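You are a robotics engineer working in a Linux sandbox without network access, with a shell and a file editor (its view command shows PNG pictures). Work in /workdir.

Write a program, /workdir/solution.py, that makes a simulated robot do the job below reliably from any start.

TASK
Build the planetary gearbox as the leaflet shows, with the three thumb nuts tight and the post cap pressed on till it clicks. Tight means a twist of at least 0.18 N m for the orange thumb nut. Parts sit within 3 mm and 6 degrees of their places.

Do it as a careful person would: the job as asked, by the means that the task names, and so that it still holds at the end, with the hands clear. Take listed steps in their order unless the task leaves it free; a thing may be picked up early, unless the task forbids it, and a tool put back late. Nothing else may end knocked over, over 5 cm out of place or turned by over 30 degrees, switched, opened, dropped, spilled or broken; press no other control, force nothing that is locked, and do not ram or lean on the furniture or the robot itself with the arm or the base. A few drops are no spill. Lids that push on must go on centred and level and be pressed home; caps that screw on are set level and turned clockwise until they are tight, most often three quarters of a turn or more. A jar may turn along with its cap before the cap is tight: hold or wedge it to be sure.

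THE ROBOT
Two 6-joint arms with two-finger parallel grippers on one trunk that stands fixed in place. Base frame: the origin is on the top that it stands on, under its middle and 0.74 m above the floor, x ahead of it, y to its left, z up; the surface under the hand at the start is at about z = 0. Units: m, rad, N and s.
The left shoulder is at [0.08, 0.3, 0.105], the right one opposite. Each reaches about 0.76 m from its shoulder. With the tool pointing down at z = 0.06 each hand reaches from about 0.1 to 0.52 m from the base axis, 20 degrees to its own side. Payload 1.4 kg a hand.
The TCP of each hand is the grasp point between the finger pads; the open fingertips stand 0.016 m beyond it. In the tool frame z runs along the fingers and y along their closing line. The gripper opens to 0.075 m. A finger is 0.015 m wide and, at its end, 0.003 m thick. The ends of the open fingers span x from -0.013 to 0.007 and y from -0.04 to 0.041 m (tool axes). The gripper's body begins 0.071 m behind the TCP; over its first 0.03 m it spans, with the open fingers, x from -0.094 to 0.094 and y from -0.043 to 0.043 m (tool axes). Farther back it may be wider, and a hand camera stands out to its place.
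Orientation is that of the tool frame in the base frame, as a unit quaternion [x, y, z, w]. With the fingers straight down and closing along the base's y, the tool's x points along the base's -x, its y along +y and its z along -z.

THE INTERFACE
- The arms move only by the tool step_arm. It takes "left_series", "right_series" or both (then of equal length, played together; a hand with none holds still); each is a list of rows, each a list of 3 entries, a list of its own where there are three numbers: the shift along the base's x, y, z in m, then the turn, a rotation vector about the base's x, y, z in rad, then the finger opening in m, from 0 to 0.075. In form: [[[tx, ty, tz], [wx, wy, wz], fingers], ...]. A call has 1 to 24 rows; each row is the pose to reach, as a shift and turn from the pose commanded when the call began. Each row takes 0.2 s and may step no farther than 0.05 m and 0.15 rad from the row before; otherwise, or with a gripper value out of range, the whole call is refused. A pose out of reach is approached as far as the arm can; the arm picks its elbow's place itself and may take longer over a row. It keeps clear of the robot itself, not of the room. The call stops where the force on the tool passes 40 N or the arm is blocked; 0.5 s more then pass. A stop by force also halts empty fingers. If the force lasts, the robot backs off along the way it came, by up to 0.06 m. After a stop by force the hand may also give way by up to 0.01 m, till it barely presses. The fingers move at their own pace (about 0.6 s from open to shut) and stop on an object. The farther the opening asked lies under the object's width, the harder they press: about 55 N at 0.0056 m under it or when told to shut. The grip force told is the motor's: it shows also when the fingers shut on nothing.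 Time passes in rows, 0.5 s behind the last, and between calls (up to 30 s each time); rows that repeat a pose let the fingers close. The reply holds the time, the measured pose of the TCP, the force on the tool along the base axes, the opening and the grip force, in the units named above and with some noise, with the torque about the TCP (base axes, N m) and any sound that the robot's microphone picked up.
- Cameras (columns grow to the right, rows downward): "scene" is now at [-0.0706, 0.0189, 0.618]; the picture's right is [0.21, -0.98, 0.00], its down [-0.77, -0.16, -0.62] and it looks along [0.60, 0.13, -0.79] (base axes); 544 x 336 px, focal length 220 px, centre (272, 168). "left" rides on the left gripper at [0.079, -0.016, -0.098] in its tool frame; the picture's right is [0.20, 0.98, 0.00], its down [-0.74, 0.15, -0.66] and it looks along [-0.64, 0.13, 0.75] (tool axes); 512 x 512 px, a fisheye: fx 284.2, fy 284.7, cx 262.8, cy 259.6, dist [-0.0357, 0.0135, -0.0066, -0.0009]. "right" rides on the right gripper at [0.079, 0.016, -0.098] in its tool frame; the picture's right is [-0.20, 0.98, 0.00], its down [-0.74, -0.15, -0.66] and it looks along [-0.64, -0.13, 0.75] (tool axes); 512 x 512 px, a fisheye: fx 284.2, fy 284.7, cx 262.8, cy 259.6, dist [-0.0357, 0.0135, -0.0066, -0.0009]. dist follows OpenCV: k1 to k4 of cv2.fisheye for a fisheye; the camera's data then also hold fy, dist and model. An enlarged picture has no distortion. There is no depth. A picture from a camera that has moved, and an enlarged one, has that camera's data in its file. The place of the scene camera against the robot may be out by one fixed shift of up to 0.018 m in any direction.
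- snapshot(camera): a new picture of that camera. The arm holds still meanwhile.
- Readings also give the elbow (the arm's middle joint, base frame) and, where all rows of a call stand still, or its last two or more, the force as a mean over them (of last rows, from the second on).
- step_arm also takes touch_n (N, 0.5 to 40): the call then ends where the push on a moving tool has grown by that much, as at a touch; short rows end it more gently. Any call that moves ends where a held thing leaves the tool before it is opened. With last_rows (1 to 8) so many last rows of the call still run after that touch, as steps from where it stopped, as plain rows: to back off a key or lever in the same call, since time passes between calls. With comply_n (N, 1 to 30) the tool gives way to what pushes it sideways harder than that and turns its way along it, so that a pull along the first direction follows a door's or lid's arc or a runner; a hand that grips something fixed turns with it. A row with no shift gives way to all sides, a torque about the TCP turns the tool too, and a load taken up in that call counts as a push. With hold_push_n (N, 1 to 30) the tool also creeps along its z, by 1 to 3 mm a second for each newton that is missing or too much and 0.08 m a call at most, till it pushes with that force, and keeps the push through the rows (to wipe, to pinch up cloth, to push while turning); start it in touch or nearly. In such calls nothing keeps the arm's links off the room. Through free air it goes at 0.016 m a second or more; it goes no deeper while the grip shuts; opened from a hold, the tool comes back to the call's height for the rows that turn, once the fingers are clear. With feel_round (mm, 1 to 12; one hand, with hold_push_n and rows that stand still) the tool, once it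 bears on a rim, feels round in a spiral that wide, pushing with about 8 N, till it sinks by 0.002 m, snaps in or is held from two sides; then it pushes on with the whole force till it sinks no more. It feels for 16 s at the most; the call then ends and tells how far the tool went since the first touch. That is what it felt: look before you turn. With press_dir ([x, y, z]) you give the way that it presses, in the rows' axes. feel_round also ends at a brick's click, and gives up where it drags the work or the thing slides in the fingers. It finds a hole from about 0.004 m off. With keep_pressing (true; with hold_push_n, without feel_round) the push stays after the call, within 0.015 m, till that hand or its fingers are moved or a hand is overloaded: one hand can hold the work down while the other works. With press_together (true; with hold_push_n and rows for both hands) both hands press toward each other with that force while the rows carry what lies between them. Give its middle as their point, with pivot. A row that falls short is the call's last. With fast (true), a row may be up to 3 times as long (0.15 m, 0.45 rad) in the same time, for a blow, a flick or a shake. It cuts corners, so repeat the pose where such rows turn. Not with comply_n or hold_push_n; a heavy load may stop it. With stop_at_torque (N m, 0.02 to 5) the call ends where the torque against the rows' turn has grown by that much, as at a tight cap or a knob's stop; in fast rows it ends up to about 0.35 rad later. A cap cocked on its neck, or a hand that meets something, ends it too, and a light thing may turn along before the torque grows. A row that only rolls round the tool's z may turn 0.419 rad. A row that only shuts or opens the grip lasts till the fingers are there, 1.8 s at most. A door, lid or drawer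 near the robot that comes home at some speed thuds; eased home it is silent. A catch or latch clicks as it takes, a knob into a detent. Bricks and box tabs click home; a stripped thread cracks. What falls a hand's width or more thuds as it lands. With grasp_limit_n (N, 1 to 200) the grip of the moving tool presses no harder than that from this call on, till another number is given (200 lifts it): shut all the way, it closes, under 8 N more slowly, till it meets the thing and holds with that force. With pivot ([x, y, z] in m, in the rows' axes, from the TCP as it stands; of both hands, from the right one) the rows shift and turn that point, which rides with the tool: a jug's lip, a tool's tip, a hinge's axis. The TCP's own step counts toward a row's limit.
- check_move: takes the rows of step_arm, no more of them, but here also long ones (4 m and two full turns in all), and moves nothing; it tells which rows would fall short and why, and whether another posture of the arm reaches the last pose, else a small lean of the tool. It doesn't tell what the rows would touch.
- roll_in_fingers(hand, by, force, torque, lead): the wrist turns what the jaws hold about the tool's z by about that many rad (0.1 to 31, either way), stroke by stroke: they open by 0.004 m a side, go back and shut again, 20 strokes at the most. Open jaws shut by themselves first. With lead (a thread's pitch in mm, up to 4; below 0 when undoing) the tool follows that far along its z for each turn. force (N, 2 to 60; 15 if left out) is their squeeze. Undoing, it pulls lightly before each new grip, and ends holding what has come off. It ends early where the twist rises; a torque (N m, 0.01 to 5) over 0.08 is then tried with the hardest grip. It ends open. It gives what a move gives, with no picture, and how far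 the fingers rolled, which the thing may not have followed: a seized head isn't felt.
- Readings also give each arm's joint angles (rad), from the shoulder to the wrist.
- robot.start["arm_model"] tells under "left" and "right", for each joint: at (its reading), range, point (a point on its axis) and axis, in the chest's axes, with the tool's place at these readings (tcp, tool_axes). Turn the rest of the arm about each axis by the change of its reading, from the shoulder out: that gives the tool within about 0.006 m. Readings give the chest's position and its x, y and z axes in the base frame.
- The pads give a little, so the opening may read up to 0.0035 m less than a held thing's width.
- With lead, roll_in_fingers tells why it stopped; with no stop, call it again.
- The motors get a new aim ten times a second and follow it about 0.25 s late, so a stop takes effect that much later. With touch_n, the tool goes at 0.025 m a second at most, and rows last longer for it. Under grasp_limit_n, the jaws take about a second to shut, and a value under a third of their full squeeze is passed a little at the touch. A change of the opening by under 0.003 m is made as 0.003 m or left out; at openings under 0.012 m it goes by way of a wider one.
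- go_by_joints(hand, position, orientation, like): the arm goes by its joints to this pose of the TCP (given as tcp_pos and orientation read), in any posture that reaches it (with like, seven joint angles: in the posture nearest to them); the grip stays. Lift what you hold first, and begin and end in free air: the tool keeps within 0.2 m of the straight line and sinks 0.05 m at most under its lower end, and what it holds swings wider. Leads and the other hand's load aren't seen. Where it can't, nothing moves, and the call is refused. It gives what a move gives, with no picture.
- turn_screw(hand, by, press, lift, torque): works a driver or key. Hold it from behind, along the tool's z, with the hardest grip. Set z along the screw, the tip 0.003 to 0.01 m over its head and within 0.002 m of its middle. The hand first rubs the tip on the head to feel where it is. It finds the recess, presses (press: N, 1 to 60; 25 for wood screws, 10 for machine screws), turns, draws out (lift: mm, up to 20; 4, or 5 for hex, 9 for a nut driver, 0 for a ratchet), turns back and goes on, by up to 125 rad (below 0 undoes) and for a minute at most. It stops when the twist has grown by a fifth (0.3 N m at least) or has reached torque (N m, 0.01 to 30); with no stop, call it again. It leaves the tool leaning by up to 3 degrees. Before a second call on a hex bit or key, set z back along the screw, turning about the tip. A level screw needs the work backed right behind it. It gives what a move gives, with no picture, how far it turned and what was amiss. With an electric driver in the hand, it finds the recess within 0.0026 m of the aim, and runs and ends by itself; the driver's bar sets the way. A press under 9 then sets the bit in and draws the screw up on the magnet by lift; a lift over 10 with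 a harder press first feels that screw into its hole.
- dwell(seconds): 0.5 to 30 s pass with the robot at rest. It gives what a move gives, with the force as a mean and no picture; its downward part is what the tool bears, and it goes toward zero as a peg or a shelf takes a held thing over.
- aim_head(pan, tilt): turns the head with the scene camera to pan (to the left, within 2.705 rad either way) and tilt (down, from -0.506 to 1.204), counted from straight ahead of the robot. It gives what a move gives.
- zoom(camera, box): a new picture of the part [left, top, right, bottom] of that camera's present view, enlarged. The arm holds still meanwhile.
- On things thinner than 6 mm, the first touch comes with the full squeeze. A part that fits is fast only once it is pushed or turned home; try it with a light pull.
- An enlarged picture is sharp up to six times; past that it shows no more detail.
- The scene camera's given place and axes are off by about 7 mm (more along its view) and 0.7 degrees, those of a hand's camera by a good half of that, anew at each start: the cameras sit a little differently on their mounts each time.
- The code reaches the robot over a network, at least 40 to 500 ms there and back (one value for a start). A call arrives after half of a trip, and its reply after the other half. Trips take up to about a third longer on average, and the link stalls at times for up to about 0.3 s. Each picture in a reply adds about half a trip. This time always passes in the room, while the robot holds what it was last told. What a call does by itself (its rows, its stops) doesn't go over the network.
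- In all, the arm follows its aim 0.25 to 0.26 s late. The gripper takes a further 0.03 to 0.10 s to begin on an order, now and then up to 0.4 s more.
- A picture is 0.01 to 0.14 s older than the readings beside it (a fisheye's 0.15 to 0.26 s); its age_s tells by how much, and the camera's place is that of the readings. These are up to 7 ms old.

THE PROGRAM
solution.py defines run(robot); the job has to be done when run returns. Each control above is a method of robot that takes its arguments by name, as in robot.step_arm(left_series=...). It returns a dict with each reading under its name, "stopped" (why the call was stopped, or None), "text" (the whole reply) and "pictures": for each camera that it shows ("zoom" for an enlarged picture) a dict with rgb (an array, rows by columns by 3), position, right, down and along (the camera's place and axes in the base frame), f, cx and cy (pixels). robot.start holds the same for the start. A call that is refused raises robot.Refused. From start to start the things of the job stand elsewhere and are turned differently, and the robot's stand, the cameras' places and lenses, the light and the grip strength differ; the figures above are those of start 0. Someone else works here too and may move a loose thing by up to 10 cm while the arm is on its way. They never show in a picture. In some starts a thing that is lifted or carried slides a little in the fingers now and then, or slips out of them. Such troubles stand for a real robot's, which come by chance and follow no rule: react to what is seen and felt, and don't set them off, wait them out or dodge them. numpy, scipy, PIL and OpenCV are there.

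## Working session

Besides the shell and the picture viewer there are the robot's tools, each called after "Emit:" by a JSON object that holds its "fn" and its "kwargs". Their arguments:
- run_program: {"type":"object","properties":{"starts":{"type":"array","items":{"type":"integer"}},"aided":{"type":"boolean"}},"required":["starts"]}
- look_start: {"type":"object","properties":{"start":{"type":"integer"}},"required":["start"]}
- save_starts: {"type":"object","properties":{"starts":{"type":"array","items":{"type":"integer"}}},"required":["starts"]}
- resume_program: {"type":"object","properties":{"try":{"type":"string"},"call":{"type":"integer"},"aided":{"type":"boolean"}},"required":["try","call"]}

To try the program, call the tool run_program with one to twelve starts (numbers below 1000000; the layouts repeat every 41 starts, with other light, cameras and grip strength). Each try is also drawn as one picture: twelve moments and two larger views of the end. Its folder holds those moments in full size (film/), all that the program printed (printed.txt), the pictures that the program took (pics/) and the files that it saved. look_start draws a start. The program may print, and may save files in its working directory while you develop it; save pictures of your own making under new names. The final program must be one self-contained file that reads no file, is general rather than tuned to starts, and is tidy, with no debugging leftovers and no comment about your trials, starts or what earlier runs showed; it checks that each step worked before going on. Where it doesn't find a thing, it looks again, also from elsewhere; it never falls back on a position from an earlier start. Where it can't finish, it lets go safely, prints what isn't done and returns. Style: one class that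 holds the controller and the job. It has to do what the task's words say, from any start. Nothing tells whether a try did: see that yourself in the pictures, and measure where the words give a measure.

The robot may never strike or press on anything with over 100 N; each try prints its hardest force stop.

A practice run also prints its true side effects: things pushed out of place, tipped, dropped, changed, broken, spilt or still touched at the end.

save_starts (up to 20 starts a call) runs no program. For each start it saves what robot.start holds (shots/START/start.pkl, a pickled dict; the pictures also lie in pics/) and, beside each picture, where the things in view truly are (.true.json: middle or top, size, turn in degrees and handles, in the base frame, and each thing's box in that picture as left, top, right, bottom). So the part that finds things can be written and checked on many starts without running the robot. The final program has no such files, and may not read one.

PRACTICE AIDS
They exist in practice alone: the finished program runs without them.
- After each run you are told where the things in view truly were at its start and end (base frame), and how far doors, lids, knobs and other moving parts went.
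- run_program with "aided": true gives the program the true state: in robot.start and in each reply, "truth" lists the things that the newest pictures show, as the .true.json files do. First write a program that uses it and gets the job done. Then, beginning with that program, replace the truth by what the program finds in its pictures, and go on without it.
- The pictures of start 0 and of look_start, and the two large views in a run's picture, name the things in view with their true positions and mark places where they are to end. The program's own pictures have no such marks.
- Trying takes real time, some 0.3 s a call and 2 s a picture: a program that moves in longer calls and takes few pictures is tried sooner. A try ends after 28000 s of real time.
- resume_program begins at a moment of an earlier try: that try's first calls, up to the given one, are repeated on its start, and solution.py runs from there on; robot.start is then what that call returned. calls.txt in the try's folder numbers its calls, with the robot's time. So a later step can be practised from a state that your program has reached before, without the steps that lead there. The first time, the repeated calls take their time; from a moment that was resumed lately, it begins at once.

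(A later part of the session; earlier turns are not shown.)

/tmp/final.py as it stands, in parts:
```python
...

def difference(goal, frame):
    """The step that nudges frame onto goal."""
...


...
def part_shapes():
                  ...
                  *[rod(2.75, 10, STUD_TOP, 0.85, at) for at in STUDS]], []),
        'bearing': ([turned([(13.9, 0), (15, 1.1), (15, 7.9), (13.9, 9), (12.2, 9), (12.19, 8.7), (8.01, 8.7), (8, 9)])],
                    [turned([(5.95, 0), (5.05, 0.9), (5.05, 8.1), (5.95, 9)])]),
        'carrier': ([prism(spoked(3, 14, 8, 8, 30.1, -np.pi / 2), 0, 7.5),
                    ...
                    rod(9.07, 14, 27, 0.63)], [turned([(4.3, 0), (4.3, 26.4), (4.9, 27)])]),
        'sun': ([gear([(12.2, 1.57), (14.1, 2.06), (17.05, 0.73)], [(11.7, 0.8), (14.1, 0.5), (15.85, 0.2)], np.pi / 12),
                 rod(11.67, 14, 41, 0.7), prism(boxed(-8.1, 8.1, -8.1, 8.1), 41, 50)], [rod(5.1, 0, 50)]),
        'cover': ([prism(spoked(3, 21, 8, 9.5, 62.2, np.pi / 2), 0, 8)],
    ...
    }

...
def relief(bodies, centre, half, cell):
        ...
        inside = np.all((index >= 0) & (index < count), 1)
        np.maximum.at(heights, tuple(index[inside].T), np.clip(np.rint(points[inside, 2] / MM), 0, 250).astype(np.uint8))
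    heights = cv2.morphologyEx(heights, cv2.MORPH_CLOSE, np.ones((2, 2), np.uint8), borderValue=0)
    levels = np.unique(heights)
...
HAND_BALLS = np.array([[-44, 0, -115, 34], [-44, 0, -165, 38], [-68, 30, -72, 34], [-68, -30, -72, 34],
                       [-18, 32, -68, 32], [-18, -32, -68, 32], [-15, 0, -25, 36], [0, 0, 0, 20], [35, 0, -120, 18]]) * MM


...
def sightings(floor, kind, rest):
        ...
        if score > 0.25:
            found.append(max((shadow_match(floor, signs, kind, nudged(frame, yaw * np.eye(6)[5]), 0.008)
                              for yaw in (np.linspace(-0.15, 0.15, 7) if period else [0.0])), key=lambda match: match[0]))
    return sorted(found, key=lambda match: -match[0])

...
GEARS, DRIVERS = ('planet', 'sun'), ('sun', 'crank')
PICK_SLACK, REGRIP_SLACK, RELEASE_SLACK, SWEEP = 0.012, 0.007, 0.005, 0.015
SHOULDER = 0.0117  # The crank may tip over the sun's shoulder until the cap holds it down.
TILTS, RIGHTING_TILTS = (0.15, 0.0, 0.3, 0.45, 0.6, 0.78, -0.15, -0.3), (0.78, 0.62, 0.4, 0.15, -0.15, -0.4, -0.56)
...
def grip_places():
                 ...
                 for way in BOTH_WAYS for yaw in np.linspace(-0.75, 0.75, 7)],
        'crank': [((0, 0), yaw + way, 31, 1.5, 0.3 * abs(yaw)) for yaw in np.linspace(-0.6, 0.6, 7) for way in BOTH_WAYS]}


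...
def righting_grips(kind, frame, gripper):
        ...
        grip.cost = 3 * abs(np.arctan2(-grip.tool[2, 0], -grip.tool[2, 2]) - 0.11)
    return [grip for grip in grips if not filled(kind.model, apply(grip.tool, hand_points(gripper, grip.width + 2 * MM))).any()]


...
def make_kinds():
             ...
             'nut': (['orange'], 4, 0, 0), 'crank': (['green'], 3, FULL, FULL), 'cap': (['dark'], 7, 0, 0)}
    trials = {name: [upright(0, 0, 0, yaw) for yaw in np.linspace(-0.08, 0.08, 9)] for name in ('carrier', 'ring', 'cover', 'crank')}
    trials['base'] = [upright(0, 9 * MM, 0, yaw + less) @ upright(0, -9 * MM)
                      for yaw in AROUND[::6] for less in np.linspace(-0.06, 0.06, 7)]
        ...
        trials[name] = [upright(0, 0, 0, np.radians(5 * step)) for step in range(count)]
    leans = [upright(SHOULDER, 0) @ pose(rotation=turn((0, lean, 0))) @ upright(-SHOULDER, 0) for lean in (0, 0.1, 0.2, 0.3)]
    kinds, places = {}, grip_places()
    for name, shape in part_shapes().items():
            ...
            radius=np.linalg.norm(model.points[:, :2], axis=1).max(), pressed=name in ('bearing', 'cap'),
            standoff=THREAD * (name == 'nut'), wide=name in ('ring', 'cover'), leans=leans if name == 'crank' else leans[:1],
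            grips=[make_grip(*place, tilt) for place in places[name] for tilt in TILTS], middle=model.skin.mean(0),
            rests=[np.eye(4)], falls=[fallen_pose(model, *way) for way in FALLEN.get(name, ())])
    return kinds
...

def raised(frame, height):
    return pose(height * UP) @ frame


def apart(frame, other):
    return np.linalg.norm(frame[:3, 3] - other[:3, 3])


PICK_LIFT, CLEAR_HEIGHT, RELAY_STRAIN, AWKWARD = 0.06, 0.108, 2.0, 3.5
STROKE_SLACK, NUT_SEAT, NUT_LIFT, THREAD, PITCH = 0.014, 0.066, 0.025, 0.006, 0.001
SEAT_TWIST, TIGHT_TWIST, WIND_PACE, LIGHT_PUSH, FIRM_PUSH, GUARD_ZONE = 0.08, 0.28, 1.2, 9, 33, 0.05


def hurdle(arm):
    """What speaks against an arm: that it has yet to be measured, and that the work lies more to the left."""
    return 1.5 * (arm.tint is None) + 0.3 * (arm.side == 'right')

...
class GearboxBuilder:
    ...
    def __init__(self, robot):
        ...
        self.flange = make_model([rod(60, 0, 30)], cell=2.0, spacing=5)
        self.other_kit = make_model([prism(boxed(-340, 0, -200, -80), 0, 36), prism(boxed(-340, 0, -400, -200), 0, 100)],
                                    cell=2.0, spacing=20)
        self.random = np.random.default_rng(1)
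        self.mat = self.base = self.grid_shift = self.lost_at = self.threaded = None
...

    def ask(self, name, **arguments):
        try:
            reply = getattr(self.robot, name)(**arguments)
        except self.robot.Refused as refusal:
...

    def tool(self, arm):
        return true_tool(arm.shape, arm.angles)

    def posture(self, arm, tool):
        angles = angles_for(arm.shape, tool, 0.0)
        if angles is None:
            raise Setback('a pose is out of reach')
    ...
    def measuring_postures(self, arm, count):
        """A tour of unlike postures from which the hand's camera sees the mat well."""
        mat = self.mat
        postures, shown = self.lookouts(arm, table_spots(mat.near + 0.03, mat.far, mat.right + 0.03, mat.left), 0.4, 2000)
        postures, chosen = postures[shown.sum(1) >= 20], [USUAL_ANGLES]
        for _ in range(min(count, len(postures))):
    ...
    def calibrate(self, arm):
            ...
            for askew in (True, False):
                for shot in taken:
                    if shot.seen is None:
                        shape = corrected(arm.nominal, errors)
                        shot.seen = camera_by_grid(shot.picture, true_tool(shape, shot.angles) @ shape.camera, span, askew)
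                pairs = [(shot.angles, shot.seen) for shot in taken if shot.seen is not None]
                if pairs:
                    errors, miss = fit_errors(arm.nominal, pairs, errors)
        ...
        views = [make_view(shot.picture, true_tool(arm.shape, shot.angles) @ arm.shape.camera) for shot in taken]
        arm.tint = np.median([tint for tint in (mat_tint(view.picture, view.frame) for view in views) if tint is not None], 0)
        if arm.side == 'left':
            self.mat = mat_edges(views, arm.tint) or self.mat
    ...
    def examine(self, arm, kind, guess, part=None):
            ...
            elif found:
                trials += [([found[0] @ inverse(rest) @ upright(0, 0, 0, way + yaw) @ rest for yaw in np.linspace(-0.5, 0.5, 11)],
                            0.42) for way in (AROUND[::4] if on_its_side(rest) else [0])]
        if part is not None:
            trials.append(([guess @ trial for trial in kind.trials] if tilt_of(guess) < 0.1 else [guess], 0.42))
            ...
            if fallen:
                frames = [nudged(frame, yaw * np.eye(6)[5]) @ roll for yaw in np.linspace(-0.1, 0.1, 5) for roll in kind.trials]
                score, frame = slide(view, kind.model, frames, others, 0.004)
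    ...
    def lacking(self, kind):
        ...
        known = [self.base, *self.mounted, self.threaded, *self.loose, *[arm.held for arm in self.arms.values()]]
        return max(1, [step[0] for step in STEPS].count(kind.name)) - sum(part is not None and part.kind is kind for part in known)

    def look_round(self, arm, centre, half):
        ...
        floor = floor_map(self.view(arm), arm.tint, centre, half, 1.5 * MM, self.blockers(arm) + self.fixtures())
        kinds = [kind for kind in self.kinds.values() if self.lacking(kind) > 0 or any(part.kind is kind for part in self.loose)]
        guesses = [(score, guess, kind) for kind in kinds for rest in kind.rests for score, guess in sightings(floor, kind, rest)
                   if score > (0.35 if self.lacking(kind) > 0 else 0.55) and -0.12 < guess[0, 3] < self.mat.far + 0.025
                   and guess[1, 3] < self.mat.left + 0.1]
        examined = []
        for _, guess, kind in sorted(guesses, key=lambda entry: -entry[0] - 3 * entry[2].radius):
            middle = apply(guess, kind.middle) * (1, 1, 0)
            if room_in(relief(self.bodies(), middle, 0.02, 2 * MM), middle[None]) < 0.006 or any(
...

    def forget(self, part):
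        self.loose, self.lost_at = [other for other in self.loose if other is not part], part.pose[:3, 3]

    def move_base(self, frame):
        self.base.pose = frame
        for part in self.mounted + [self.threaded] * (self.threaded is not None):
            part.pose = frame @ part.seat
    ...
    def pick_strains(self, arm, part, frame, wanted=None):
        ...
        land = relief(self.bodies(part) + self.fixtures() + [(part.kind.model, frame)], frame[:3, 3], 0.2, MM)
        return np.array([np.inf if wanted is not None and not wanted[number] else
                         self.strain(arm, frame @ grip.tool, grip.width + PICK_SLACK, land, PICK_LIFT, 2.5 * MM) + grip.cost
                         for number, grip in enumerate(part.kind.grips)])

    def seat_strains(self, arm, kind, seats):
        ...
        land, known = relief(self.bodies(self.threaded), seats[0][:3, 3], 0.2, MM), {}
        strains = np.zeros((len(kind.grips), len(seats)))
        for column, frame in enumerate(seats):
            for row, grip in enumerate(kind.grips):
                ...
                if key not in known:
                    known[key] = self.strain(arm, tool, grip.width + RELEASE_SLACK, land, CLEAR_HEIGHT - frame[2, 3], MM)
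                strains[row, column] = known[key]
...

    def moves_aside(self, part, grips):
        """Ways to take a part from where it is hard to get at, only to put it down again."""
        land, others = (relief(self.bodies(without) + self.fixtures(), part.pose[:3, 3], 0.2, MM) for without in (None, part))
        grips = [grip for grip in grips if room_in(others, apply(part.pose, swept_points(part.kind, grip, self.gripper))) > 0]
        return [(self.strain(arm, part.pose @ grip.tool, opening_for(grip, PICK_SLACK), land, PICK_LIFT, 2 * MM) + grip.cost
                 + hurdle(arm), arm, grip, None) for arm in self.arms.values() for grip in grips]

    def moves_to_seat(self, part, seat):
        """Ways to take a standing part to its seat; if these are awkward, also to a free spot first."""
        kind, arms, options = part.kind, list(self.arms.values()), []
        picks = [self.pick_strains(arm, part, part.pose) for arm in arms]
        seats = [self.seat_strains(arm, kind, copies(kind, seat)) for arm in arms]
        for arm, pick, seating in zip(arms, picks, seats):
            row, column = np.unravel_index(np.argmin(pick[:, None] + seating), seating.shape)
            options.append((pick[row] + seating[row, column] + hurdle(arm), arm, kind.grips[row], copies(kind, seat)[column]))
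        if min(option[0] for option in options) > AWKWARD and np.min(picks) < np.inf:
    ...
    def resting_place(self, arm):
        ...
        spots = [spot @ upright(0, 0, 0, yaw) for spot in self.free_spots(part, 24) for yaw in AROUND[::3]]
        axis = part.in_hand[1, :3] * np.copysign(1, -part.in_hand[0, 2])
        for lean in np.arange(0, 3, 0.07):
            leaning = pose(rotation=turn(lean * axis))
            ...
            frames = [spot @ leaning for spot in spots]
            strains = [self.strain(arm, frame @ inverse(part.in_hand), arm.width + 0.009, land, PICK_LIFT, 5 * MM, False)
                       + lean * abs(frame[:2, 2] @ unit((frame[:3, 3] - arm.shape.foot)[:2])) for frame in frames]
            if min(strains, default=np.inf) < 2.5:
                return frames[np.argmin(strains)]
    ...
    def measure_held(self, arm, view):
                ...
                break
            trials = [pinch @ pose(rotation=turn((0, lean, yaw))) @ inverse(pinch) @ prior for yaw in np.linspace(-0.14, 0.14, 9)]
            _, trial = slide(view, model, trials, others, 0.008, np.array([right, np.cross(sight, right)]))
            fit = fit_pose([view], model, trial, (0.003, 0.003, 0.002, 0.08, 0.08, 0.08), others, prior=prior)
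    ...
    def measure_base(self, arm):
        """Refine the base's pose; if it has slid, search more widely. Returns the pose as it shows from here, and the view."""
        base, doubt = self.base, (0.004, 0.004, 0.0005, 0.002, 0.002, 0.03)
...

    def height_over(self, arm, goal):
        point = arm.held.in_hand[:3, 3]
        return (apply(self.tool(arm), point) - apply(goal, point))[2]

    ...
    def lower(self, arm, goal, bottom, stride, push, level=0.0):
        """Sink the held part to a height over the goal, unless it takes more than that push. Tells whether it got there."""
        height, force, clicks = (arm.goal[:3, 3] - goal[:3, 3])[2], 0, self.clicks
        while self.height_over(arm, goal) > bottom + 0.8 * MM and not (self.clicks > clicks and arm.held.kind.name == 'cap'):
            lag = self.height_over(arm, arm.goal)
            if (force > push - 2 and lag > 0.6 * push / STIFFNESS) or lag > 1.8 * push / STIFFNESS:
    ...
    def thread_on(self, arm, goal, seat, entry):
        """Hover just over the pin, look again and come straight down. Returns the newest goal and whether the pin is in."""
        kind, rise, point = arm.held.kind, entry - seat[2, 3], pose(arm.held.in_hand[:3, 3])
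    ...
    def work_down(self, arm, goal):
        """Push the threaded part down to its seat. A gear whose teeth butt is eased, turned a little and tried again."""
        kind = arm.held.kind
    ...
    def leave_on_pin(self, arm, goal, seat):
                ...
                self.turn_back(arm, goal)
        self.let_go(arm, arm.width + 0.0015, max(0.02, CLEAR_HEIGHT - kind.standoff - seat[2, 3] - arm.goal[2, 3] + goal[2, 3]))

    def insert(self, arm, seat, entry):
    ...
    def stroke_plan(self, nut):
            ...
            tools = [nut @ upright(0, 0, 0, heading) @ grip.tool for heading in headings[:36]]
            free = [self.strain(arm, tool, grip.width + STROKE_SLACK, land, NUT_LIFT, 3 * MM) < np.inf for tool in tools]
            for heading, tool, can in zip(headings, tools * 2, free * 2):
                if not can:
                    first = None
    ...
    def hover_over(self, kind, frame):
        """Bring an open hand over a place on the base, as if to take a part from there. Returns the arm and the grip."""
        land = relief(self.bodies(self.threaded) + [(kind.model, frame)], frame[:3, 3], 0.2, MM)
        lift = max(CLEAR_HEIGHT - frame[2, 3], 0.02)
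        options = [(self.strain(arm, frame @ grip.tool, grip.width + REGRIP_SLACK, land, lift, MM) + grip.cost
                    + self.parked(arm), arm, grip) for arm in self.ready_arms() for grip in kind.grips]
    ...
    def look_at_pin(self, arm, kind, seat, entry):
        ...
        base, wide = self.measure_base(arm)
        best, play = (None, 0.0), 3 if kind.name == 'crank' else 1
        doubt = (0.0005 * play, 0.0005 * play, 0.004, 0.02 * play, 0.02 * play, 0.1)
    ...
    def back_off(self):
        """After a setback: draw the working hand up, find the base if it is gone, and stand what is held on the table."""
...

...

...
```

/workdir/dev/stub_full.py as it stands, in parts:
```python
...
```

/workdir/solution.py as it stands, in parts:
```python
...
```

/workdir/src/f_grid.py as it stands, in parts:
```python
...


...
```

```bash
cd /workdir; cat > /tmp/e.py <<'E'
exec(open('dev/ed.py').read())
C='src/c_parts.py';F='src/f_grid.py';G='src/g_room.py'
sub(C,"""(13.9, 9), (12.2, 9), (12.19, 8.7), (8.01, 8.7), (8, 9)])],""","""(13.9, 9),
                             (12.2, 9), (12.19, 8.7), (8.01, 8.7), (8, 9)])],""")
sub(C,"""(17.05, 0.73)], [(11.7, 0.8), (14.1, 0.5), (15.85, 0.2)], np.pi / 12),""","""(17.05, 0.73)], [(11.7, 0.8), (14.1, 0.5), (15.85, 0.2)],
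                      np.pi / 12),""")
sub(F,"""    return (unit(points)[..., 2] > 0.7) & (points[..., 1] < 0.05 * points[..., 2]) & (np.linalg.norm(points, axis=-1) < farthest)
""","""    ahead = (unit(points)[..., 2] > 0.7) & (points[..., 1] < 0.05 * points[..., 2])
    return ahead & (np.linalg.norm(points, axis=-1) < farthest)
""")
sub(F,"""        bold = np.bincount(number[lines], strength[lines], GRID_BOLD) / (np.bincount(number[lines], None, GRID_BOLD) + 9)
""","""        counts = np.bincount(number[lines], None, GRID_BOLD)
        bold = np.bincount(number[lines], strength[lines], GRID_BOLD) / (counts + 9)
""")
sub(G,"""        np.maximum.at(heights, tuple(index[inside].T), np.clip(np.rint(points[inside, 2] / MM), 0, 250).astype(np.uint8))
""","""        tops = np.clip(np.rint(points[inside, 2] / MM), 0, 250).astype(np.uint8)
        np.maximum.at(heights, tuple(index[inside].T), tops)
""")
sub(G,"""[0, 0, 0, 20], [35, 0, -120, 18]]) * MM""","""[0, 0, 0, 20],
                       [35, 0, -120, 18]]) * MM""")
sub(H,"""            found.append(max((shadow_match(floor, signs, kind, nudged(frame, yaw * np.eye(6)[5]), 0.008)
                              for yaw in (np.linspace(-0.15, 0.15, 7) if period else [0.0])), key=lambda match: match[0]))
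""","""            trials = [spun(frame, yaw) for yaw in np.linspace(-0.15, 0.15, 7)] if period else [frame]
            found.append(max((shadow_match(floor, signs, kind, trial, 0.008) for trial in trials),
                             key=lambda match: match[0]))
""")
sub('src/a_math.py','''def difference(goal, frame):''','''def spun(frame, yaw):
    """The frame turned about the upright through its origin."""
    return nudged(frame, np.r_[0, 0, 0, 0, 0, yaw])


def raised(frame, height):
    return pose(height * UP) @ frame


def apart(frame, other):
    return np.linalg.norm(frame[:3, 3] - other[:3, 3])


def difference(goal, frame):''')
sub(I,'''

def raised(frame, height):
    return pose(height * UP) @ frame


def apart(frame, other):
    return np.linalg.norm(frame[:3, 3] - other[:3, 3])


PICK_LIFT, CLEAR_HEIGHT, RELAY_STRAIN, AWKWARD = 0.06, 0.108, 2.0, 3.5
STROKE_SLACK, NUT_SEAT, NUT_LIFT, THREAD, PITCH = 0.014, 0.066, 0.025, 0.006, 0.001
SEAT_TWIST, TIGHT_TWIST, WIND_PACE, LIGHT_PUSH, FIRM_PUSH, GUARD_ZONE = 0.08, 0.28, 1.2, 9, 33, 0.05
''','')
sub(I,"""PICK_SLACK, REGRIP_SLACK, RELEASE_SLACK, SWEEP = 0.012, 0.007, 0.005, 0.015
""","""# How much wider than a part the fingers open, and how far a finger may sweep it along.
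PICK_SLACK, REGRIP_SLACK, RELEASE_SLACK, STROKE_SLACK, SWEEP = 0.012, 0.007, 0.005, 0.014, 0.015
NUT_SEAT, THREAD, PITCH = 0.066, 0.006, 0.001
""")
sub(P,'''

def hurdle(arm):''','''

# ---------------------------------------------------------------- the controller and the job

PICK_LIFT, NUT_LIFT, CLEAR_HEIGHT = 0.06, 0.025, 0.108
GUARD_ZONE = 0.05  # Nearer to its own body than this, the robot is asked before it is sent there.
AWKWARD, RELAY_STRAIN = 3.5, 2.0  # The strain from which a regrip is considered, and that of the regrip itself.
LIGHT_PUSH, FIRM_PUSH = 9, 33
SEAT_TWIST, TIGHT_TWIST, WIND_PACE = 0.08, 0.28, 1.2


def hurdle(arm):''')
sub(I,"""0.3 * abs(yaw)) for yaw in np.linspace(-0.6, 0.6, 7) for way in BOTH_WAYS]}""","""0.3 * abs(yaw)) for yaw in np.linspace(-0.6, 0.6, 7)
                  for way in BOTH_WAYS]}""")
sub(I,"""    return [grip for grip in grips if not filled(kind.model, apply(grip.tool, hand_points(gripper, grip.width + 2 * MM))).any()]
""","""    hand = hand_points(gripper, (width + 2) * MM)
    return [grip for grip in grips if not filled(kind.model, apply(grip.tool, hand)).any()]
""")
sub(I,"""np.linspace(-0.08, 0.08, 9)] for name in ('carrier'""","""np.linspace(-0.08, 0.08, 9)]
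              for name in ('carrier'""")
sub(I,"""@ upright(-SHOULDER, 0) for lean in (0, 0.1, 0.2, 0.3)]""","""@ upright(-SHOULDER, 0)
             for lean in (0, 0.1, 0.2, 0.3)]""")
sub(I,"""wide=name in ('ring', 'cover'), leans=leans if name == 'crank' else leans[:1],
""","""wide=name in ('ring', 'cover'),
            leans=leans if name == 'crank' else leans[:1],
""")
sub(P,"""        self.other_kit = make_model([prism(boxed(-340, 0, -200, -80), 0, 36), prism(boxed(-340, 0, -400, -200), 0, 100)],
                                    cell=2.0, spacing=20)
""","""        self.other_kit = make_model([prism(boxed(-340, 0, -200, -80), 0, 36),
                                     prism(boxed(-340, 0, -400, -200), 0, 100)], cell=2.0, spacing=20)
""")
sub(Q,"""        mat = self.mat
        postures, shown = self.lookouts(arm, table_spots(mat.near + 0.03, mat.far, mat.right + 0.03, mat.left), 0.4, 2000)
""","""        spots = table_spots(self.mat.near + 0.03, self.mat.far, self.mat.right + 0.03, self.mat.left)
        postures, shown = self.lookouts(arm, spots, 0.4, 2000)
""")
sub(Q,"""                for shot in taken:
                    if shot.seen is None:
                        shape = corrected(arm.nominal, errors)
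                        shot.seen = camera_by_grid(shot.picture, true_tool(shape, shot.angles) @ shape.camera, span, askew)
""","""                shape = corrected(arm.nominal, errors)
                for shot in [shot for shot in taken if shot.seen is None]:
                    shot.seen = camera_by_grid(shot.picture, true_tool(shape, shot.angles) @ shape.camera, span, askew)
""")
sub(Q,"""        arm.tint = np.median([tint for tint in (mat_tint(view.picture, view.frame) for view in views) if tint is not None], 0)
""","""        tints = [mat_tint(view.picture, view.frame) for view in views]
        arm.tint = np.median([tint for tint in tints if tint is not None], 0)
""")
sub(R,"""                trials += [([found[0] @ inverse(rest) @ upright(0, 0, 0, way + yaw) @ rest for yaw in np.linspace(-0.5, 0.5, 11)],
                            0.42) for way in (AROUND[::4] if on_its_side(rest) else [0])]
""","""                for way in AROUND[::4] if on_its_side(rest) else [0]:
                    yaws = way + np.linspace(-0.5, 0.5, 11)
                    trials.append(([found[0] @ inverse(rest) @ upright(0, 0, 0, yaw) @ rest for yaw in yaws], 0.42))
""")
sub(R,"[nudged(frame, yaw * np.eye(6)[5]) @ roll for","[spun(frame, yaw) @ roll for")
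sub(R,"""        return max(1, [step[0] for step in STEPS].count(kind.name)) - sum(part is not None and part.kind is kind for part in known)
""","""        needed = max(1, [step[0] for step in STEPS].count(kind.name))
        return needed - sum(part is not None and part.kind is kind for part in known)
""")
sub(R,"""        kinds = [kind for kind in self.kinds.values() if self.lacking(kind) > 0 or any(part.kind is kind for part in self.loose)]
        guesses = [(score, guess, kind) for kind in kinds for rest in kind.rests for score, guess in sightings(floor, kind, rest)
                   if score > (0.35 if self.lacking(kind) > 0 else 0.55) and -0.12 < guess[0, 3] < self.mat.far + 0.025
                   and guess[1, 3] < self.mat.left + 0.1]
""","""        kinds = [kind for kind in self.kinds.values()
                 if self.lacking(kind) > 0 or any(part.kind is kind for part in self.loose)]
        guesses = [(score, guess, kind) for kind in kinds for rest in kind.rests
                   for score, guess in sightings(floor, kind, rest)
                   if score > (0.35 if self.lacking(kind) > 0 else 0.55)
                   and -0.12 < guess[0, 3] < self.mat.far + 0.025 and guess[1, 3] < self.mat.left + 0.1]
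""")
sub(S,"""        return np.array([np.inf if wanted is not None and not wanted[number] else
                         self.strain(arm, frame @ grip.tool, grip.width + PICK_SLACK, land, PICK_LIFT, 2.5 * MM) + grip.cost
""","""        return np.array([np.inf if wanted is not None and not wanted[number] else grip.cost
                         + self.strain(arm, frame @ grip.tool, grip.width + PICK_SLACK, land, PICK_LIFT, 2.5 * MM)
""")
sub(S,"""        strains = np.zeros((len(kind.grips), len(seats)))
""","""        strains, lift = np.zeros((len(kind.grips), len(seats))), CLEAR_HEIGHT - seats[0][2, 3]
""")
sub(S,"land, CLEAR_HEIGHT - frame[2, 3], MM)","land, lift, MM)")
cut(S,'moves_aside','moves_to_seat','''    def moves_aside(self, part, grips):
        """Ways to take a part from where it is hard to get at, only to put it down again."""
        land = relief(self.bodies() + self.fixtures(), part.pose[:3, 3], 0.2, MM)
        others = relief(self.bodies(part) + self.fixtures(), part.pose[:3, 3], 0.2, MM)
        return [(self.strain(arm, part.pose @ grip.tool, opening_for(grip, PICK_SLACK), land, PICK_LIFT, 2 * MM)
                 + grip.cost + hurdle(arm), arm, grip, None) for grip in grips
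                if room_in(others, apply(part.pose, swept_points(part.kind, grip, self.gripper))) > 0
                for arm in self.arms.values()]

''')
sub(S,"""        kind, arms, options = part.kind, list(self.arms.values()), []
""","""        kind, arms, goals, options = part.kind, list(self.arms.values()), copies(part.kind, seat), []
""")
sub(S,"self.seat_strains(arm, kind, copies(kind, seat))","self.seat_strains(arm, kind, goals)")
sub(S,"copies(kind, seat)[column]","goals[column]")
sub(S,"""            strains = [self.strain(arm, frame @ inverse(part.in_hand), arm.width + 0.009, land, PICK_LIFT, 5 * MM, False)
                       + lean * abs(frame[:2, 2] @ unit((frame[:3, 3] - arm.shape.foot)[:2])) for frame in frames]
""","""            strains = [self.strain(arm, frame @ inverse(part.in_hand), opening, land, PICK_LIFT, 5 * MM, False)
                       + lean * abs(frame[:2, 2] @ unit((frame[:3, 3] - arm.shape.foot)[:2])) for frame in frames]
""")
sub(S,"""        axis = part.in_hand[1, :3] * np.copysign(1, -part.in_hand[0, 2])
""","""        axis, opening = part.in_hand[1, :3] * np.copysign(1, -part.in_hand[0, 2]), arm.width + 0.009
""")
sub(T,"""@ inverse(pinch) @ prior for yaw in np.linspace(-0.14, 0.14, 9)]""","""@ inverse(pinch) @ prior
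                      for yaw in np.linspace(-0.14, 0.14, 9)]""")
sub(T,"Refine the base's pose; if it has slid, search more widely. Returns the pose as it shows from here, and the view.","Refine the base's pose; if it has slid, search more widely. Returns the pose as seen here, and the view.")
sub(T,"Sink the held part to a height over the goal, unless it takes more than that push. Tells whether it got there.","Sink the held part to a height over the goal with no more than that push. Tells whether it got there.")
sub(T,"""        while self.height_over(arm, goal) > bottom + 0.8 * MM and not (self.clicks > clicks and arm.held.kind.name == 'cap'):
""","""        snaps = arm.held.kind.name == 'cap'
        while self.height_over(arm, goal) > bottom + 0.8 * MM and not (snaps and self.clicks > clicks):
""")
sub(T,"Hover just over the pin, look again and come straight down. Returns the newest goal and whether the pin is in.","Hover just over the pin, look again and come down. Returns the newest goal and whether the pin is in.")
sub(T,"Push the threaded part down to its seat. A gear whose teeth butt is eased, turned a little and tried again.","Push the threaded part down to its seat. A gear whose teeth butt is eased, turned and tried again.")
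sub(T,"""        self.let_go(arm, arm.width + 0.0015, max(0.02, CLEAR_HEIGHT - kind.standoff - seat[2, 3] - arm.goal[2, 3] + goal[2, 3]))
""","""        height = seat[2, 3] + arm.goal[2, 3] - goal[2, 3]
        self.let_go(arm, arm.width + 0.0015, max(0.02, CLEAR_HEIGHT - kind.standoff - height))
""")
sub(U,"""            free = [self.strain(arm, tool, grip.width + STROKE_SLACK, land, NUT_LIFT, 3 * MM) < np.inf for tool in tools]
""","""            free = [self.strain(arm, tool, grip.width + STROKE_SLACK, land, NUT_LIFT, 3 * MM) < np.inf
                    for tool in tools]
""")
sub(V,"Bring an open hand over a place on the base, as if to take a part from there. Returns the arm and the grip.","Bring a hand over a place on the base, as if to take a part from there. Returns the arm and the grip.")
sub(V,"After a setback: draw the working hand up, find the base if it is gone, and stand what is held on the table.","After a setback: draw the hand up, find the base if it is gone, and stand what is held on the table.")
sub(V,"best, play = (None, 0.0), 3","best, play = (None, -1.0), 3")
sub(V,"""            print('Stopped because %s. Not done: %s.' % (failure, ', '.join(step[0] for step in STEPS[len(self.mounted):])))
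            with suppress(Setback, Failure):
                self.back_off()
""","""            left = ', '.join(step[0] for step in STEPS[len(self.mounted):])
            print('Stopped because %s. Not done: %s.' % (failure, left))
            if self.ready_arms():
                with suppress(Setback, Failure):
                    self.back_off()
""")
sub(V,"""                if rise > kind.standoff or (retouches < 2 and (askew or (name == 'cap' and not self.clicks))):
""","""                flaw = 'is turned from its place' if askew else name == 'cap' and not self.clicks and 'has not clicked'
                if rise > kind.standoff or (flaw and retouches < 2):
""")
sub(V,"""                else:
                    part.seat = upright(*self.present_seat(kind, seat)[:3, 3], yaw_of(part.seat))
                    self.mounted.append(part)
                    self.move_base(self.base.pose)
                    self.base.kind.colours = self.base.kind.colours + kind.colours
                    self.threaded = self.lost_at = None
                    return
""","""                else:
                    if flaw:
                        print('The %s is on its seat, but it %s.' % (name, flaw))
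                    return self.count_as_mounted(part, seat)
""")
sub(V,'''    def mount(self, name''','''    def count_as_mounted(self, part, seat):
        """From now on the part goes with the base, and its colours are among the base's."""
        part.seat = upright(*self.present_seat(part.kind, seat)[:3, 3], yaw_of(part.seat))
        self.mounted.append(part)
        self.move_base(self.base.pose)
        self.base.kind.colours = self.base.kind.colours + part.kind.colours
        self.threaded = self.lost_at = None

    def mount(self, name''')
sub(V,"""    def survey(self):
""","""    def survey(self):
        \"\"\"Find the mat, measure the left arm on it and look for all the parts.\"\"\"
""")
sub(V,"                print(setback)\n","                print('Setback: %s.' % setback)\n")
sub(P,"""    def ask(self, name, **arguments):
""","""    def ask(self, name, **arguments):
        \"\"\"Call one of the robot's controls and take in its readings.\"\"\"
""")
sub(P,"""    def tool(self, arm):
""","""    def tool(self, arm):
        \"\"\"The true pose of an arm's TCP.\"\"\"
""")
sub(P,"""    def posture(self, arm, tool):
""","""    def posture(self, arm, tool):
        \"\"\"The joint readings that go with a true pose of the TCP.\"\"\"
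""")
sub(R,"""    def forget(self, part):
""","""    def forget(self, part):
        \"\"\"Drop a part from the known ones, and keep in mind where to look for it.\"\"\"
""")
sub(R,"""    def move_base(self, frame):
""","""    def move_base(self, frame):
        \"\"\"Note a new pose of the base and of all that is on it.\"\"\"
""")
sub(T,"""    def height_over(self, arm, goal):
""","""    def height_over(self, arm, goal):
        \"\"\"How much higher the held part is than it would be with the tool at the goal.\"\"\"
""")
E
python /tmp/e.py && python dev/build.py /tmp/final.py; grep -n '.\{121,\}' /tmp/final.py; python /tmp/c3.py
```

```text
2132 lines; longest 120 ; over 120: 0
038_start205 1441 sun -> planet left (289.9 35.5 0.0 y-33.2 t0.0) 0.48352694511413574
038_start212 1140 no hand can take the planet to its place
038_start212 1250 nut -> crank left (193.6 -103.1 -0.0 y150.8 t0.0) 0.35158371925354004
038_start217 439 sun -> nut left (182.5 50.1 -0.0 y14.7 t0.0) 0.35235047340393066
038_start217 1289 cap -> bearing left (298.2 387.5 0.0 y0.2 t0.0) 0.279160737991333
038_start217 1501 nut -> nut left (181.8 -34.4 -0.0 y-2.7 t0.0) 0.45282840728759766
```

```bash
cd /workdir; cp dev/stub_full.py solution.py; cp -r src data/src_040
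```

```text
(no output)
```

Emit:
{"fn": "run_program", "kwargs": {"starts": [287,288,290,292,294,302,303,305], "aided": true}}

```text
start 287: the program ran to its end; ended at 2013 s after 1977 calls; force stops 0; side effects: none; picture: runs/040_start287/film.png
truly, at the start (base frame, m): gearbox base middle [0.408, 0.011, 0.045], turned -179.0 degrees; sealed bearing middle [0.22, 0.308, 0.005], turned -121.0 degrees; planet carrier middle [0.286, 0.167, 0.016], turned -156.0 degrees; ring gear middle [0.396, 0.404, 0.024], turned 6.0 degrees; planet gear middle [0.433, 0.251, 0.014], turned 36.0 degrees; planet gear middle [0.074, 0.157, 0.014], turned 63.0 degrees; planet gear middle [0.247, 0.473, 0.014], turned -177.0 degrees; sun gear middle [0.15, -0.02, 0.025], turned -165.0 degrees; three-armed cover middle [0.331, -0.175, 0.004], turned -172.0 degrees; hand crank middle [0.343, 0.282, 0.018], turned 84.0 degrees; orange thumb nut middle [0.207, 0.027, 0.008], turned -112.0 degrees; orange thumb nut middle [0.114, -0.171, 0.008], turned 164.0 degrees; orange thumb nut middle [0.185, 0.083, 0.008], turned 62.0 degrees; post cap middle [0.374, 0.212, 0.008], turned 122.0 degrees; driver module middle [0.395, -0.283, 0.019], turned -90.0 degrees; yellow fuse middle [0.395, -0.348, 0.017], turned -90.0 degrees
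truly, at the end (base frame, m): gearbox base middle [0.408, 0.011, 0.045], turned -180.0 degrees; planet carrier middle [0.408, 0.027, 0.035], turned -179.0 degrees; ring gear middle [0.414, 0.024, 0.034], turned -60.0 degrees; planet gear middle [0.408, 0.049, 0.041], turned -62.0 degrees; planet gear middle [0.382, 0.004, 0.041], turned -1.0 degrees; planet gear middle [0.434, 0.005, 0.041], turned 60.0 degrees; sun gear middle [0.408, 0.02, 0.052], turned -88.0 degrees; three-armed cover middle [0.408, 0.005, 0.062], turned -180.0 degrees; hand crank middle [0.393, 0.019, 0.086], turned -178.0 degrees; orange thumb nut middle [0.408, -0.042, 0.074], turned -159.0 degrees; orange thumb nut middle [0.354, 0.05, 0.074], turned 123.0 degrees; orange thumb nut middle [0.461, 0.051, 0.074], turned 96.0 degrees; post cap middle [0.408, 0.02, 0.087], turned 107.0 degrees
Setback: the base is not where it was.
Setback: no hand can take the nut to its place.
Setback: no hand can take the nut to its place.
Setback: no hand can take the nut to its place.
The gearbox is built.

start 288: the program ran to its end; ended at 1833 s after 2076 calls; force stops 0; side effects: none; picture: runs/040_start288/film.png
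truly, at the start (base frame, m): gearbox base middle [0.266, 0.024, 0.045], turned 168.0 degrees; sealed bearing middle [0.208, 0.347, 0.005], turned -136.0 degrees; planet carrier middle [0.201, 0.201, 0.016], turned 66.0 degrees; ring gear middle [0.354, 0.207, 0.024], turned 3.0 degrees; planet gear middle [0.097, 0.098, 0.014], turned 11.0 degrees; planet gear middle [0.125, -0.096, 0.014], turned 31.0 degrees; planet gear middle [0.399, 0.08, 0.014], turned -149.0 degrees; sun gear middle [0.11, 0.193, 0.025], turned -157.0 degrees; three-armed cover middle [0.382, -0.223, 0.004], turned -167.0 degrees; hand crank middle [0.236, -0.144, 0.018], turned 48.0 degrees; orange thumb nut middle [0.388, -0.066, 0.008], turned 102.0 degrees; orange thumb nut middle [0.113, -0.025, 0.008], turned 80.0 degrees; orange thumb nut middle [0.135, -0.232, 0.008], turned 38.0 degrees; post cap middle [0.274, 0.356, 0.008], turned -174.0 degrees; driver module middle [0.395, -0.383, 0.019], turned -90.0 degrees; driver module middle [0.345, -0.383, 0.019], turned -90.0 degrees
truly, at the end (base frame, m): gearbox base middle [0.269, 0.025, 0.045], turned 162.0 degrees; planet carrier middle [0.277, 0.028, 0.035], turned 42.0 degrees; ring gear middle [0.28, 0.035, 0.034], turned -78.0 degrees; planet gear middle [0.292, 0.011, 0.041], turned 133.0 degrees; planet gear middle [0.243, 0.027, 0.041], turned 162.0 degrees; planet gear middle [0.281, 0.062, 0.041], turned 102.0 degrees; sun gear middle [0.272, 0.033, 0.052], turned 73.0 degrees; three-armed cover middle [0.267, 0.018, 0.062], turned 162.0 degrees; hand crank middle [0.258, 0.037, 0.086], turned 163.0 degrees; orange thumb nut middle [0.253, -0.026, 0.074], turned 98.0 degrees; orange thumb nut middle [0.332, 0.047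, 0.074], turned 71.0 degrees; orange thumb nut middle [0.23, 0.079, 0.074], turned -173.0 degrees; post cap middle [0.272, 0.033, 0.087], turned 166.0 degrees; driver module middle [0.345, -0.383, 0.019], turned -90.0 degrees; driver module middle [0.395, -0.383, 0.019], turned -90.0 degrees; driver module middle [0.295, -0.383, 0.019], turned -90.0 degrees
Setback: the carrier is not where it was.
Setback: the planet slipped out of the fingers.
The gearbox is built.

start 290: the program ran to its end; ended at 1687 s after 1490 calls; force stops 0; side effects: none; picture: runs/040_start290/film.png
truly, at the start (base frame, m): gearbox base middle [0.304, 0.328, 0.045], turned -89.0 degrees; sealed bearing middle [0.388, 0.489, 0.005], turned -154.0 degrees; planet carrier middle [0.277, 0.483, 0.016], turned 105.0 degrees; ring gear middle [0.411, 0.602, 0.024], turned -76.0 degrees; planet gear middle [0.152, 0.345, 0.014], turned -170.0 degrees; planet gear middle [0.161, 0.473, 0.014], turned 142.0 degrees; planet gear middle [0.089, 0.583, 0.014], turned 54.0 degrees; sun gear middle [0.248, 0.178, 0.025], turned 180.0 degrees; three-armed cover middle [0.375, 0.083, 0.004], turned -11.0 degrees; hand crank middle [0.422, 0.2, 0.018], turned -30.0 degrees; orange thumb nut middle [0.194, 0.031, 0.008], turned 143.0 degrees; orange thumb nut middle [0.214, 0.101, 0.008], turned 160.0 degrees; orange thumb nut middle [0.44, 0.272, 0.008], turned -133.0 degrees; post cap middle [-0.004, 0.421, 0.008], turned -171.0 degrees; fan cover middle [0.41, -0.318, 0.034], turned -90.0 degrees; controller base middle [0.26, -0.318, 0.025], turned -90.0 degrees
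truly, at the end (base frame, m): gearbox base middle [0.292, 0.317, 0.045], turned -96.0 degrees; sealed bearing middle [0.284, 0.318, 0.015], turned -174.0 degrees; planet carrier middle [0.287, 0.311, 0.035], turned 27.0 degrees; ring gear middle [0.291, 0.317, 0.034], turned -95.0 degrees; planet gear middle [0.253, 0.32, 0.041], turned 24.0 degrees; planet gear middle [0.297, 0.29, 0.041], turned 84.0 degrees; planet gear middle [0.3, 0.342, 0.041], turned 25.0 degrees; sun gear middle [0.284, 0.317, 0.052], turned 177.0 degrees; three-armed cover middle [0.277, 0.331, 0.062], turned 24.0 degrees; hand crank middle [0.283, 0.303, 0.086], turned -94.0 degrees; orange thumb nut middle [0.247, 0.267, 0.074], turned -166.0 degrees; orange thumb nut middle [0.258, 0.374, 0.074], turned 162.0 degrees; orange thumb nut middle [0.345, 0.311, 0.074], turned -41.0 degrees; post cap middle [0.283, 0.318, 0.087], turned 35.0 degrees; fan cover middle [0.41, -0.318, 0.034], turned -90.0 degrees; leaflet middle [0.604, -0.318, 0.133], turned -90.0 degrees
The gearbox is built.

start 292: the program ran to its end; ended at 1897 s after 1488 calls; force stops 0; side effects: none; picture: runs/040_start292/film.png
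truly, at the start (base frame, m): gearbox base middle [0.31, 0.195, 0.045], turned -98.0 degrees; sealed bearing middle [0.291, 0.45, 0.005], turned 103.0 degrees; planet carrier middle [0.169, 0.268, 0.016], turned -108.0 degrees; ring gear middle [0.411, 0.421, 0.024], turned 86.0 degrees; planet gear middle [0.307, 0.54, 0.014], turned -11.0 degrees; planet gear middle [0.245, 0.394, 0.014], turned 166.0 degrees; planet gear middle [0.121, 0.505, 0.014], turned -114.0 degrees; sun gear middle [0.467, 0.211, 0.025], turned 153.0 degrees; three-armed cover middle [0.388, -0.064, 0.004], turned 157.0 degrees; hand crank middle [0.267, 0.019, 0.018], turned 103.0 degrees; orange thumb nut middle [0.26, -0.042, 0.008], turned -13.0 degrees; orange thumb nut middle [0.078, 0.158, 0.008], turned -107.0 degrees; orange thumb nut middle [0.452, 0.126, 0.008], turned 13.0 degrees; post cap middle [0.435, 0.296, 0.008], turned 36.0 degrees; yellow fuse middle [0.395, -0.248, 0.017], turned -90.0 degrees; radio module middle [0.445, -0.248, 0.024], turned -90.0 degrees
truly, at the end (base frame, m): gearbox base middle [0.302, 0.189, 0.045], turned -93.0 degrees; sealed bearing middle [0.293, 0.19, 0.015], turned 39.0 degrees; planet carrier middle [0.286, 0.191, 0.035], turned -92.0 degrees; ring gear middle [0.29, 0.197, 0.034], turned 27.0 degrees; planet gear middle [0.307, 0.164, 0.041], turned -122.0 degrees; planet gear middle [0.264, 0.192, 0.041], turned 116.0 degrees; planet gear middle [0.309, 0.216, 0.041], turned -64.0 degrees; sun gear middle [0.293, 0.19, 0.052], turned 177.0 degrees; three-armed cover middle [0.284, 0.177, 0.062], turned 146.0 degrees; hand crank middle [0.292, 0.176, 0.086], turned -93.0 degrees; orange thumb nut middle [0.259, 0.138, 0.074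], turned 20.0 degrees; orange thumb nut middle [0.265, 0.245, 0.074], turned -75.0 degrees; orange thumb nut middle [0.355, 0.186, 0.074], turned -24.0 degrees; post cap middle [0.293, 0.19, 0.087], turned 122.0 degrees; fan cover middle [0.41, -0.418, 0.034], turned -90.0 degrees; terminal plug middle [0.345, -0.248, 0.019], turned -90.0 degrees
The gearbox is built.

start 294: the program ran to its end; ended at 1990 s after 2131 calls; force stops 0; side effects: none; picture: runs/040_start294/film.png
truly, at the start (base frame, m): gearbox base middle [0.287, 0.003, 0.045], turned -95.0 degrees; sealed bearing middle [0.156, 0.167, 0.005], turned 77.0 degrees; planet carrier middle [0.447, -0.083, 0.016], turned 48.0 degrees; ring gear middle [0.368, 0.306, 0.024], turned 31.0 degrees; planet gear middle [0.13, 0.028, 0.014], turned 175.0 degrees; planet gear middle [0.444, 0.158, 0.014], turned 53.0 degrees; planet gear middle [0.173, 0.255, 0.014], turned 72.0 degrees; sun gear middle [0.451, 0.059, 0.025], turned 167.0 degrees; three-armed cover middle [0.426, -0.26, 0.004], turned 133.0 degrees; hand crank middle [0.237, -0.146, 0.018], turned 61.0 degrees; orange thumb nut middle [0.169, -0.213, 0.008], turned -158.0 degrees; orange thumb nut middle [0.285, -0.24, 0.008], turned 107.0 degrees; orange thumb nut middle [0.147, -0.054, 0.008], turned -148.0 degrees; post cap middle [0.279, 0.162, 0.008], turned -174.0 degrees; driver module middle [0.395, -0.383, 0.019], turned -90.0 degrees; driver module middle [0.345, -0.383, 0.019], turned -90.0 degrees
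truly, at the end (base frame, m): gearbox base middle [0.289, 0.001, 0.045], turned -92.0 degrees; planet carrier middle [0.283, -0.006, 0.035], turned 26.0 degrees; ring gear middle [0.277, 0.008, 0.034], turned 28.0 degrees; planet gear middle [0.25, 0.002, 0.041], turned -153.0 degrees; planet gear middle [0.296, 0.026, 0.041], turned 89.0 degrees; sun gear middle [0.28, 0.001, 0.052], turned 177.0 degrees; three-armed cover middle [0.271, -0.012, 0.062], turned 148.0 degrees; hand crank middle [0.279, -0.014, 0.086], turned -93.0 degrees; orange thumb nut middle [0.251, 0.056, 0.074], turned 146.0 degrees; orange thumb nut middle [0.247, -0.051, 0.074], turned 112.0 degrees; orange thumb nut middle [0.342, -0.001, 0.074], turned -116.0 degrees; post cap middle [0.28, 0.001, 0.087], turned 153.0 degrees; driver module middle [0.345, -0.383, 0.019], turned -90.0 degrees
Setback: the crank is not where it was.
The gearbox is built.

start 302: the program ran to its end; ended at 1643 s after 1404 calls; force stops 0; side effects: none; picture: runs/040_start302/film.png
truly, at the start (base frame, m): gearbox base middle [0.333, 0.185, 0.045], turned -86.0 degrees; sealed bearing middle [0.145, 0.185, 0.005], turned 172.0 degrees; planet carrier middle [0.268, 0.473, 0.016], turned 155.0 degrees; ring gear middle [0.452, 0.421, 0.024], turned -84.0 degrees; planet gear middle [0.295, 0.31, 0.014], turned -72.0 degrees; planet gear middle [0.161, 0.279, 0.014], turned 171.0 degrees; planet gear middle [0.303, 0.384, 0.014], turned 109.0 degrees; sun gear middle [0.242, 0.068, 0.025], turned -146.0 degrees; three-armed cover middle [0.151, -0.079, 0.004], turned -161.0 degrees; hand crank middle [0.313, 0.002, 0.018], turned -10.0 degrees; orange thumb nut middle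 [0.412, 0.04, 0.008], turned 17.0 degrees; orange thumb nut middle [0.477, 0.034, 0.008], turned 34.0 degrees; orange thumb nut middle [0.282, -0.049, 0.008], turned -8.0 degrees; post cap middle [0.494, 0.207, 0.008], turned -132.0 degrees; terminal plug middle [0.395, -0.298, 0.019], turned -90.0 degrees; yellow fuse middle [0.445, -0.298, 0.017], turned -90.0 degrees
truly, at the end (base frame, m): gearbox base middle [0.335, 0.186, 0.045], turned -88.0 degrees; sealed bearing middle [0.326, 0.185, 0.015], turned -165.0 degrees; planet carrier middle [0.33, 0.179, 0.035], turned 34.0 degrees; ring gear middle [0.333, 0.186, 0.034], turned -87.0 degrees; planet gear middle [0.295, 0.183, 0.041], turned -89.0 degrees; planet gear middle [0.342, 0.16, 0.041], turned 33.0 degrees; planet gear middle [0.339, 0.212, 0.041], turned 93.0 degrees; sun gear middle [0.325, 0.185, 0.052], turned -86.0 degrees; three-armed cover middle [0.34, 0.186, 0.062], turned -88.0 degrees; hand crank middle [0.327, 0.171, 0.086], turned -86.0 degrees; orange thumb nut middle [0.388, 0.188, 0.074], turned -159.0 degrees; orange thumb nut middle [0.292, 0.238, 0.074], turned 174.0 degrees; orange thumb nut middle [0.297, 0.13, 0.074], turned 17.0 degrees; post cap middle [0.326, 0.185, 0.087], turned -24.0 degrees; plug-in relay middle [0.345, -0.298, 0.019], turned -90.0 degrees; terminal plug middle [0.395, -0.298, 0.019], turned -90.0 degrees
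Setback: the bearing slipped out of the fingers.
Setback: the carrier slipped out of the fingers.
The gearbox is built.

start 303: the program ran to its end; ended at 2140 s after 1352 calls; force stops 0; side effects: none; picture: runs/040_start303/film.png
truly, at the start (base frame, m): gearbox base middle [0.354, 0.009, 0.045], turned -174.0 degrees; sealed bearing middle [0.422, 0.271, 0.005], turned 59.0 degrees; planet carrier middle [0.332, 0.186, 0.016], turned 15.0 degrees; ring gear middle [0.269, 0.33, 0.024], turned 118.0 degrees; planet gear middle [0.142, 0.081, 0.014], turned -40.0 degrees; planet gear middle [0.25, 0.125, 0.014], turned 140.0 degrees; planet gear middle [0.483, 0.159, 0.014], turned 63.0 degrees; sun gear middle [0.452, -0.122, 0.025], turned -105.0 degrees; three-armed cover middle [0.273, -0.176, 0.004], turned 87.0 degrees; hand crank middle [0.487, 0.088, 0.018], turned -139.0 degrees; orange thumb nut middle [0.387, -0.211, 0.008], turned 124.0 degrees; orange thumb nut middle [0.214, -0.044, 0.008], turned -147.0 degrees; orange thumb nut middle [0.169, -0.16, 0.008], turned 180.0 degrees; post cap middle [0.506, -0.054, 0.008], turned -157.0 degrees; driver module middle [0.395, -0.383, 0.019], turned -90.0 degrees; driver module middle [0.445, -0.383, 0.019], turned -90.0 degrees
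truly, at the end (base frame, m): gearbox base middle [0.353, 0.009, 0.045], turned -171.0 degrees; planet carrier middle [0.346, 0.013, 0.034], turned -51.0 degrees; ring gear middle [0.358, 0.023, 0.034], turned -50.0 degrees; planet gear middle [0.38, 0.007, 0.04], turned 42.0 degrees; planet gear middle [0.347, 0.048, 0.04], turned 101.0 degrees; planet gear middle [0.328, -0.001, 0.04], turned 12.0 degrees; sun gear middle [0.352, 0.018, 0.052], turned -81.0 degrees; three-armed cover middle [0.337, 0.023, 0.062], turned 70.0 degrees; hand crank middle [0.337, 0.015, 0.086], turned -171.0 degrees; orange thumb nut middle [0.399, 0.057, 0.074], turned 110.0 degrees; orange thumb nut middle [0.361, -0.043, 0.074], turned -145.0 degrees; orange thumb nut middle [0.293, 0.04, 0.074], turned -177.0 degrees; post cap middle [0.351, 0.018, 0.087], turned -146.0 degrees; driver module middle [0.345, -0.383, 0.019], turned -90.0 degrees; driver module middle [0.395, -0.383, 0.019], turned -90.0 degrees; driver module middle [0.295, -0.383, 0.019], turned -90.0 degrees
Setback: the bearing is not where it was.
The gearbox is built.

start 305: the program ran to its end; ended at 2064 s after 1684 calls; force stops 0; side effects: none; picture: runs/040_start305/film.png
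truly, at the start (base frame, m): gearbox base middle [0.372, 0.05, 0.045], turned -4.0 degrees; sealed bearing middle [0.439, 0.413, 0.005], turned -25.0 degrees; planet carrier middle [0.218, 0.298, 0.016], turned 168.0 degrees; ring gear middle [0.443, 0.266, 0.024], turned 76.0 degrees; planet gear middle [0.33, 0.285, 0.014], turned -19.0 degrees; planet gear middle [0.271, 0.4, 0.014], turned 90.0 degrees; planet gear middle [0.268, 0.224, 0.014], turned -167.0 degrees; sun gear middle [0.185, 0.209, 0.025], turned -35.0 degrees; three-armed cover middle [0.437, -0.167, 0.004], turned 94.0 degrees; hand crank middle [0.161, 0.106, 0.018], turned -130.0 degrees; orange thumb nut middle [0.517, -0.276, 0.008], turned -171.0 degrees; orange thumb nut middle [0.278, -0.118, 0.008], turned 102.0 degrees; orange thumb nut middle [0.159, -0.027, 0.008], turned -149.0 degrees; post cap middle [0.498, -0.025, 0.008], turned 178.0 degrees; driver module middle [0.395, -0.333, 0.019], turned -90.0 degrees; driver module middle [0.445, -0.333, 0.019], turned -90.0 degrees
truly, at the end (base frame, m): gearbox base middle [0.373, 0.047, 0.045], turned -4.0 degrees; sealed bearing middle [0.373, 0.038, 0.015], turned -50.0 degrees; planet carrier middle [0.379, 0.041, 0.035], turned 115.0 degrees; ring gear middle [0.373, 0.045, 0.034], turned -4.0 degrees; planet gear middle [0.4, 0.051, 0.041], turned -33.0 degrees; planet gear middle [0.348, 0.056, 0.041], turned 59.0 degrees; planet gear middle [0.37, 0.009, 0.041], turned 85.0 degrees; sun gear middle [0.373, 0.038, 0.052], turned -95.0 degrees; three-armed cover middle [0.359, 0.031, 0.062], turned 116.0 degrees; hand crank middle [0.387, 0.037, 0.086], turned -5.0 degrees; orange thumb nut middle [0.424, 0.003, 0.074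], turned -159.0 degrees; orange thumb nut middle [0.377, 0.1, 0.074], turned 175.0 degrees; orange thumb nut middle [0.317, 0.011, 0.074], turned -85.0 degrees; post cap middle [0.373, 0.038, 0.087], turned -171.0 degrees; driver module middle [0.345, -0.333, 0.019], turned -90.0 degrees
Setback: the nut does not go onto its pin.
The gearbox is built.
```

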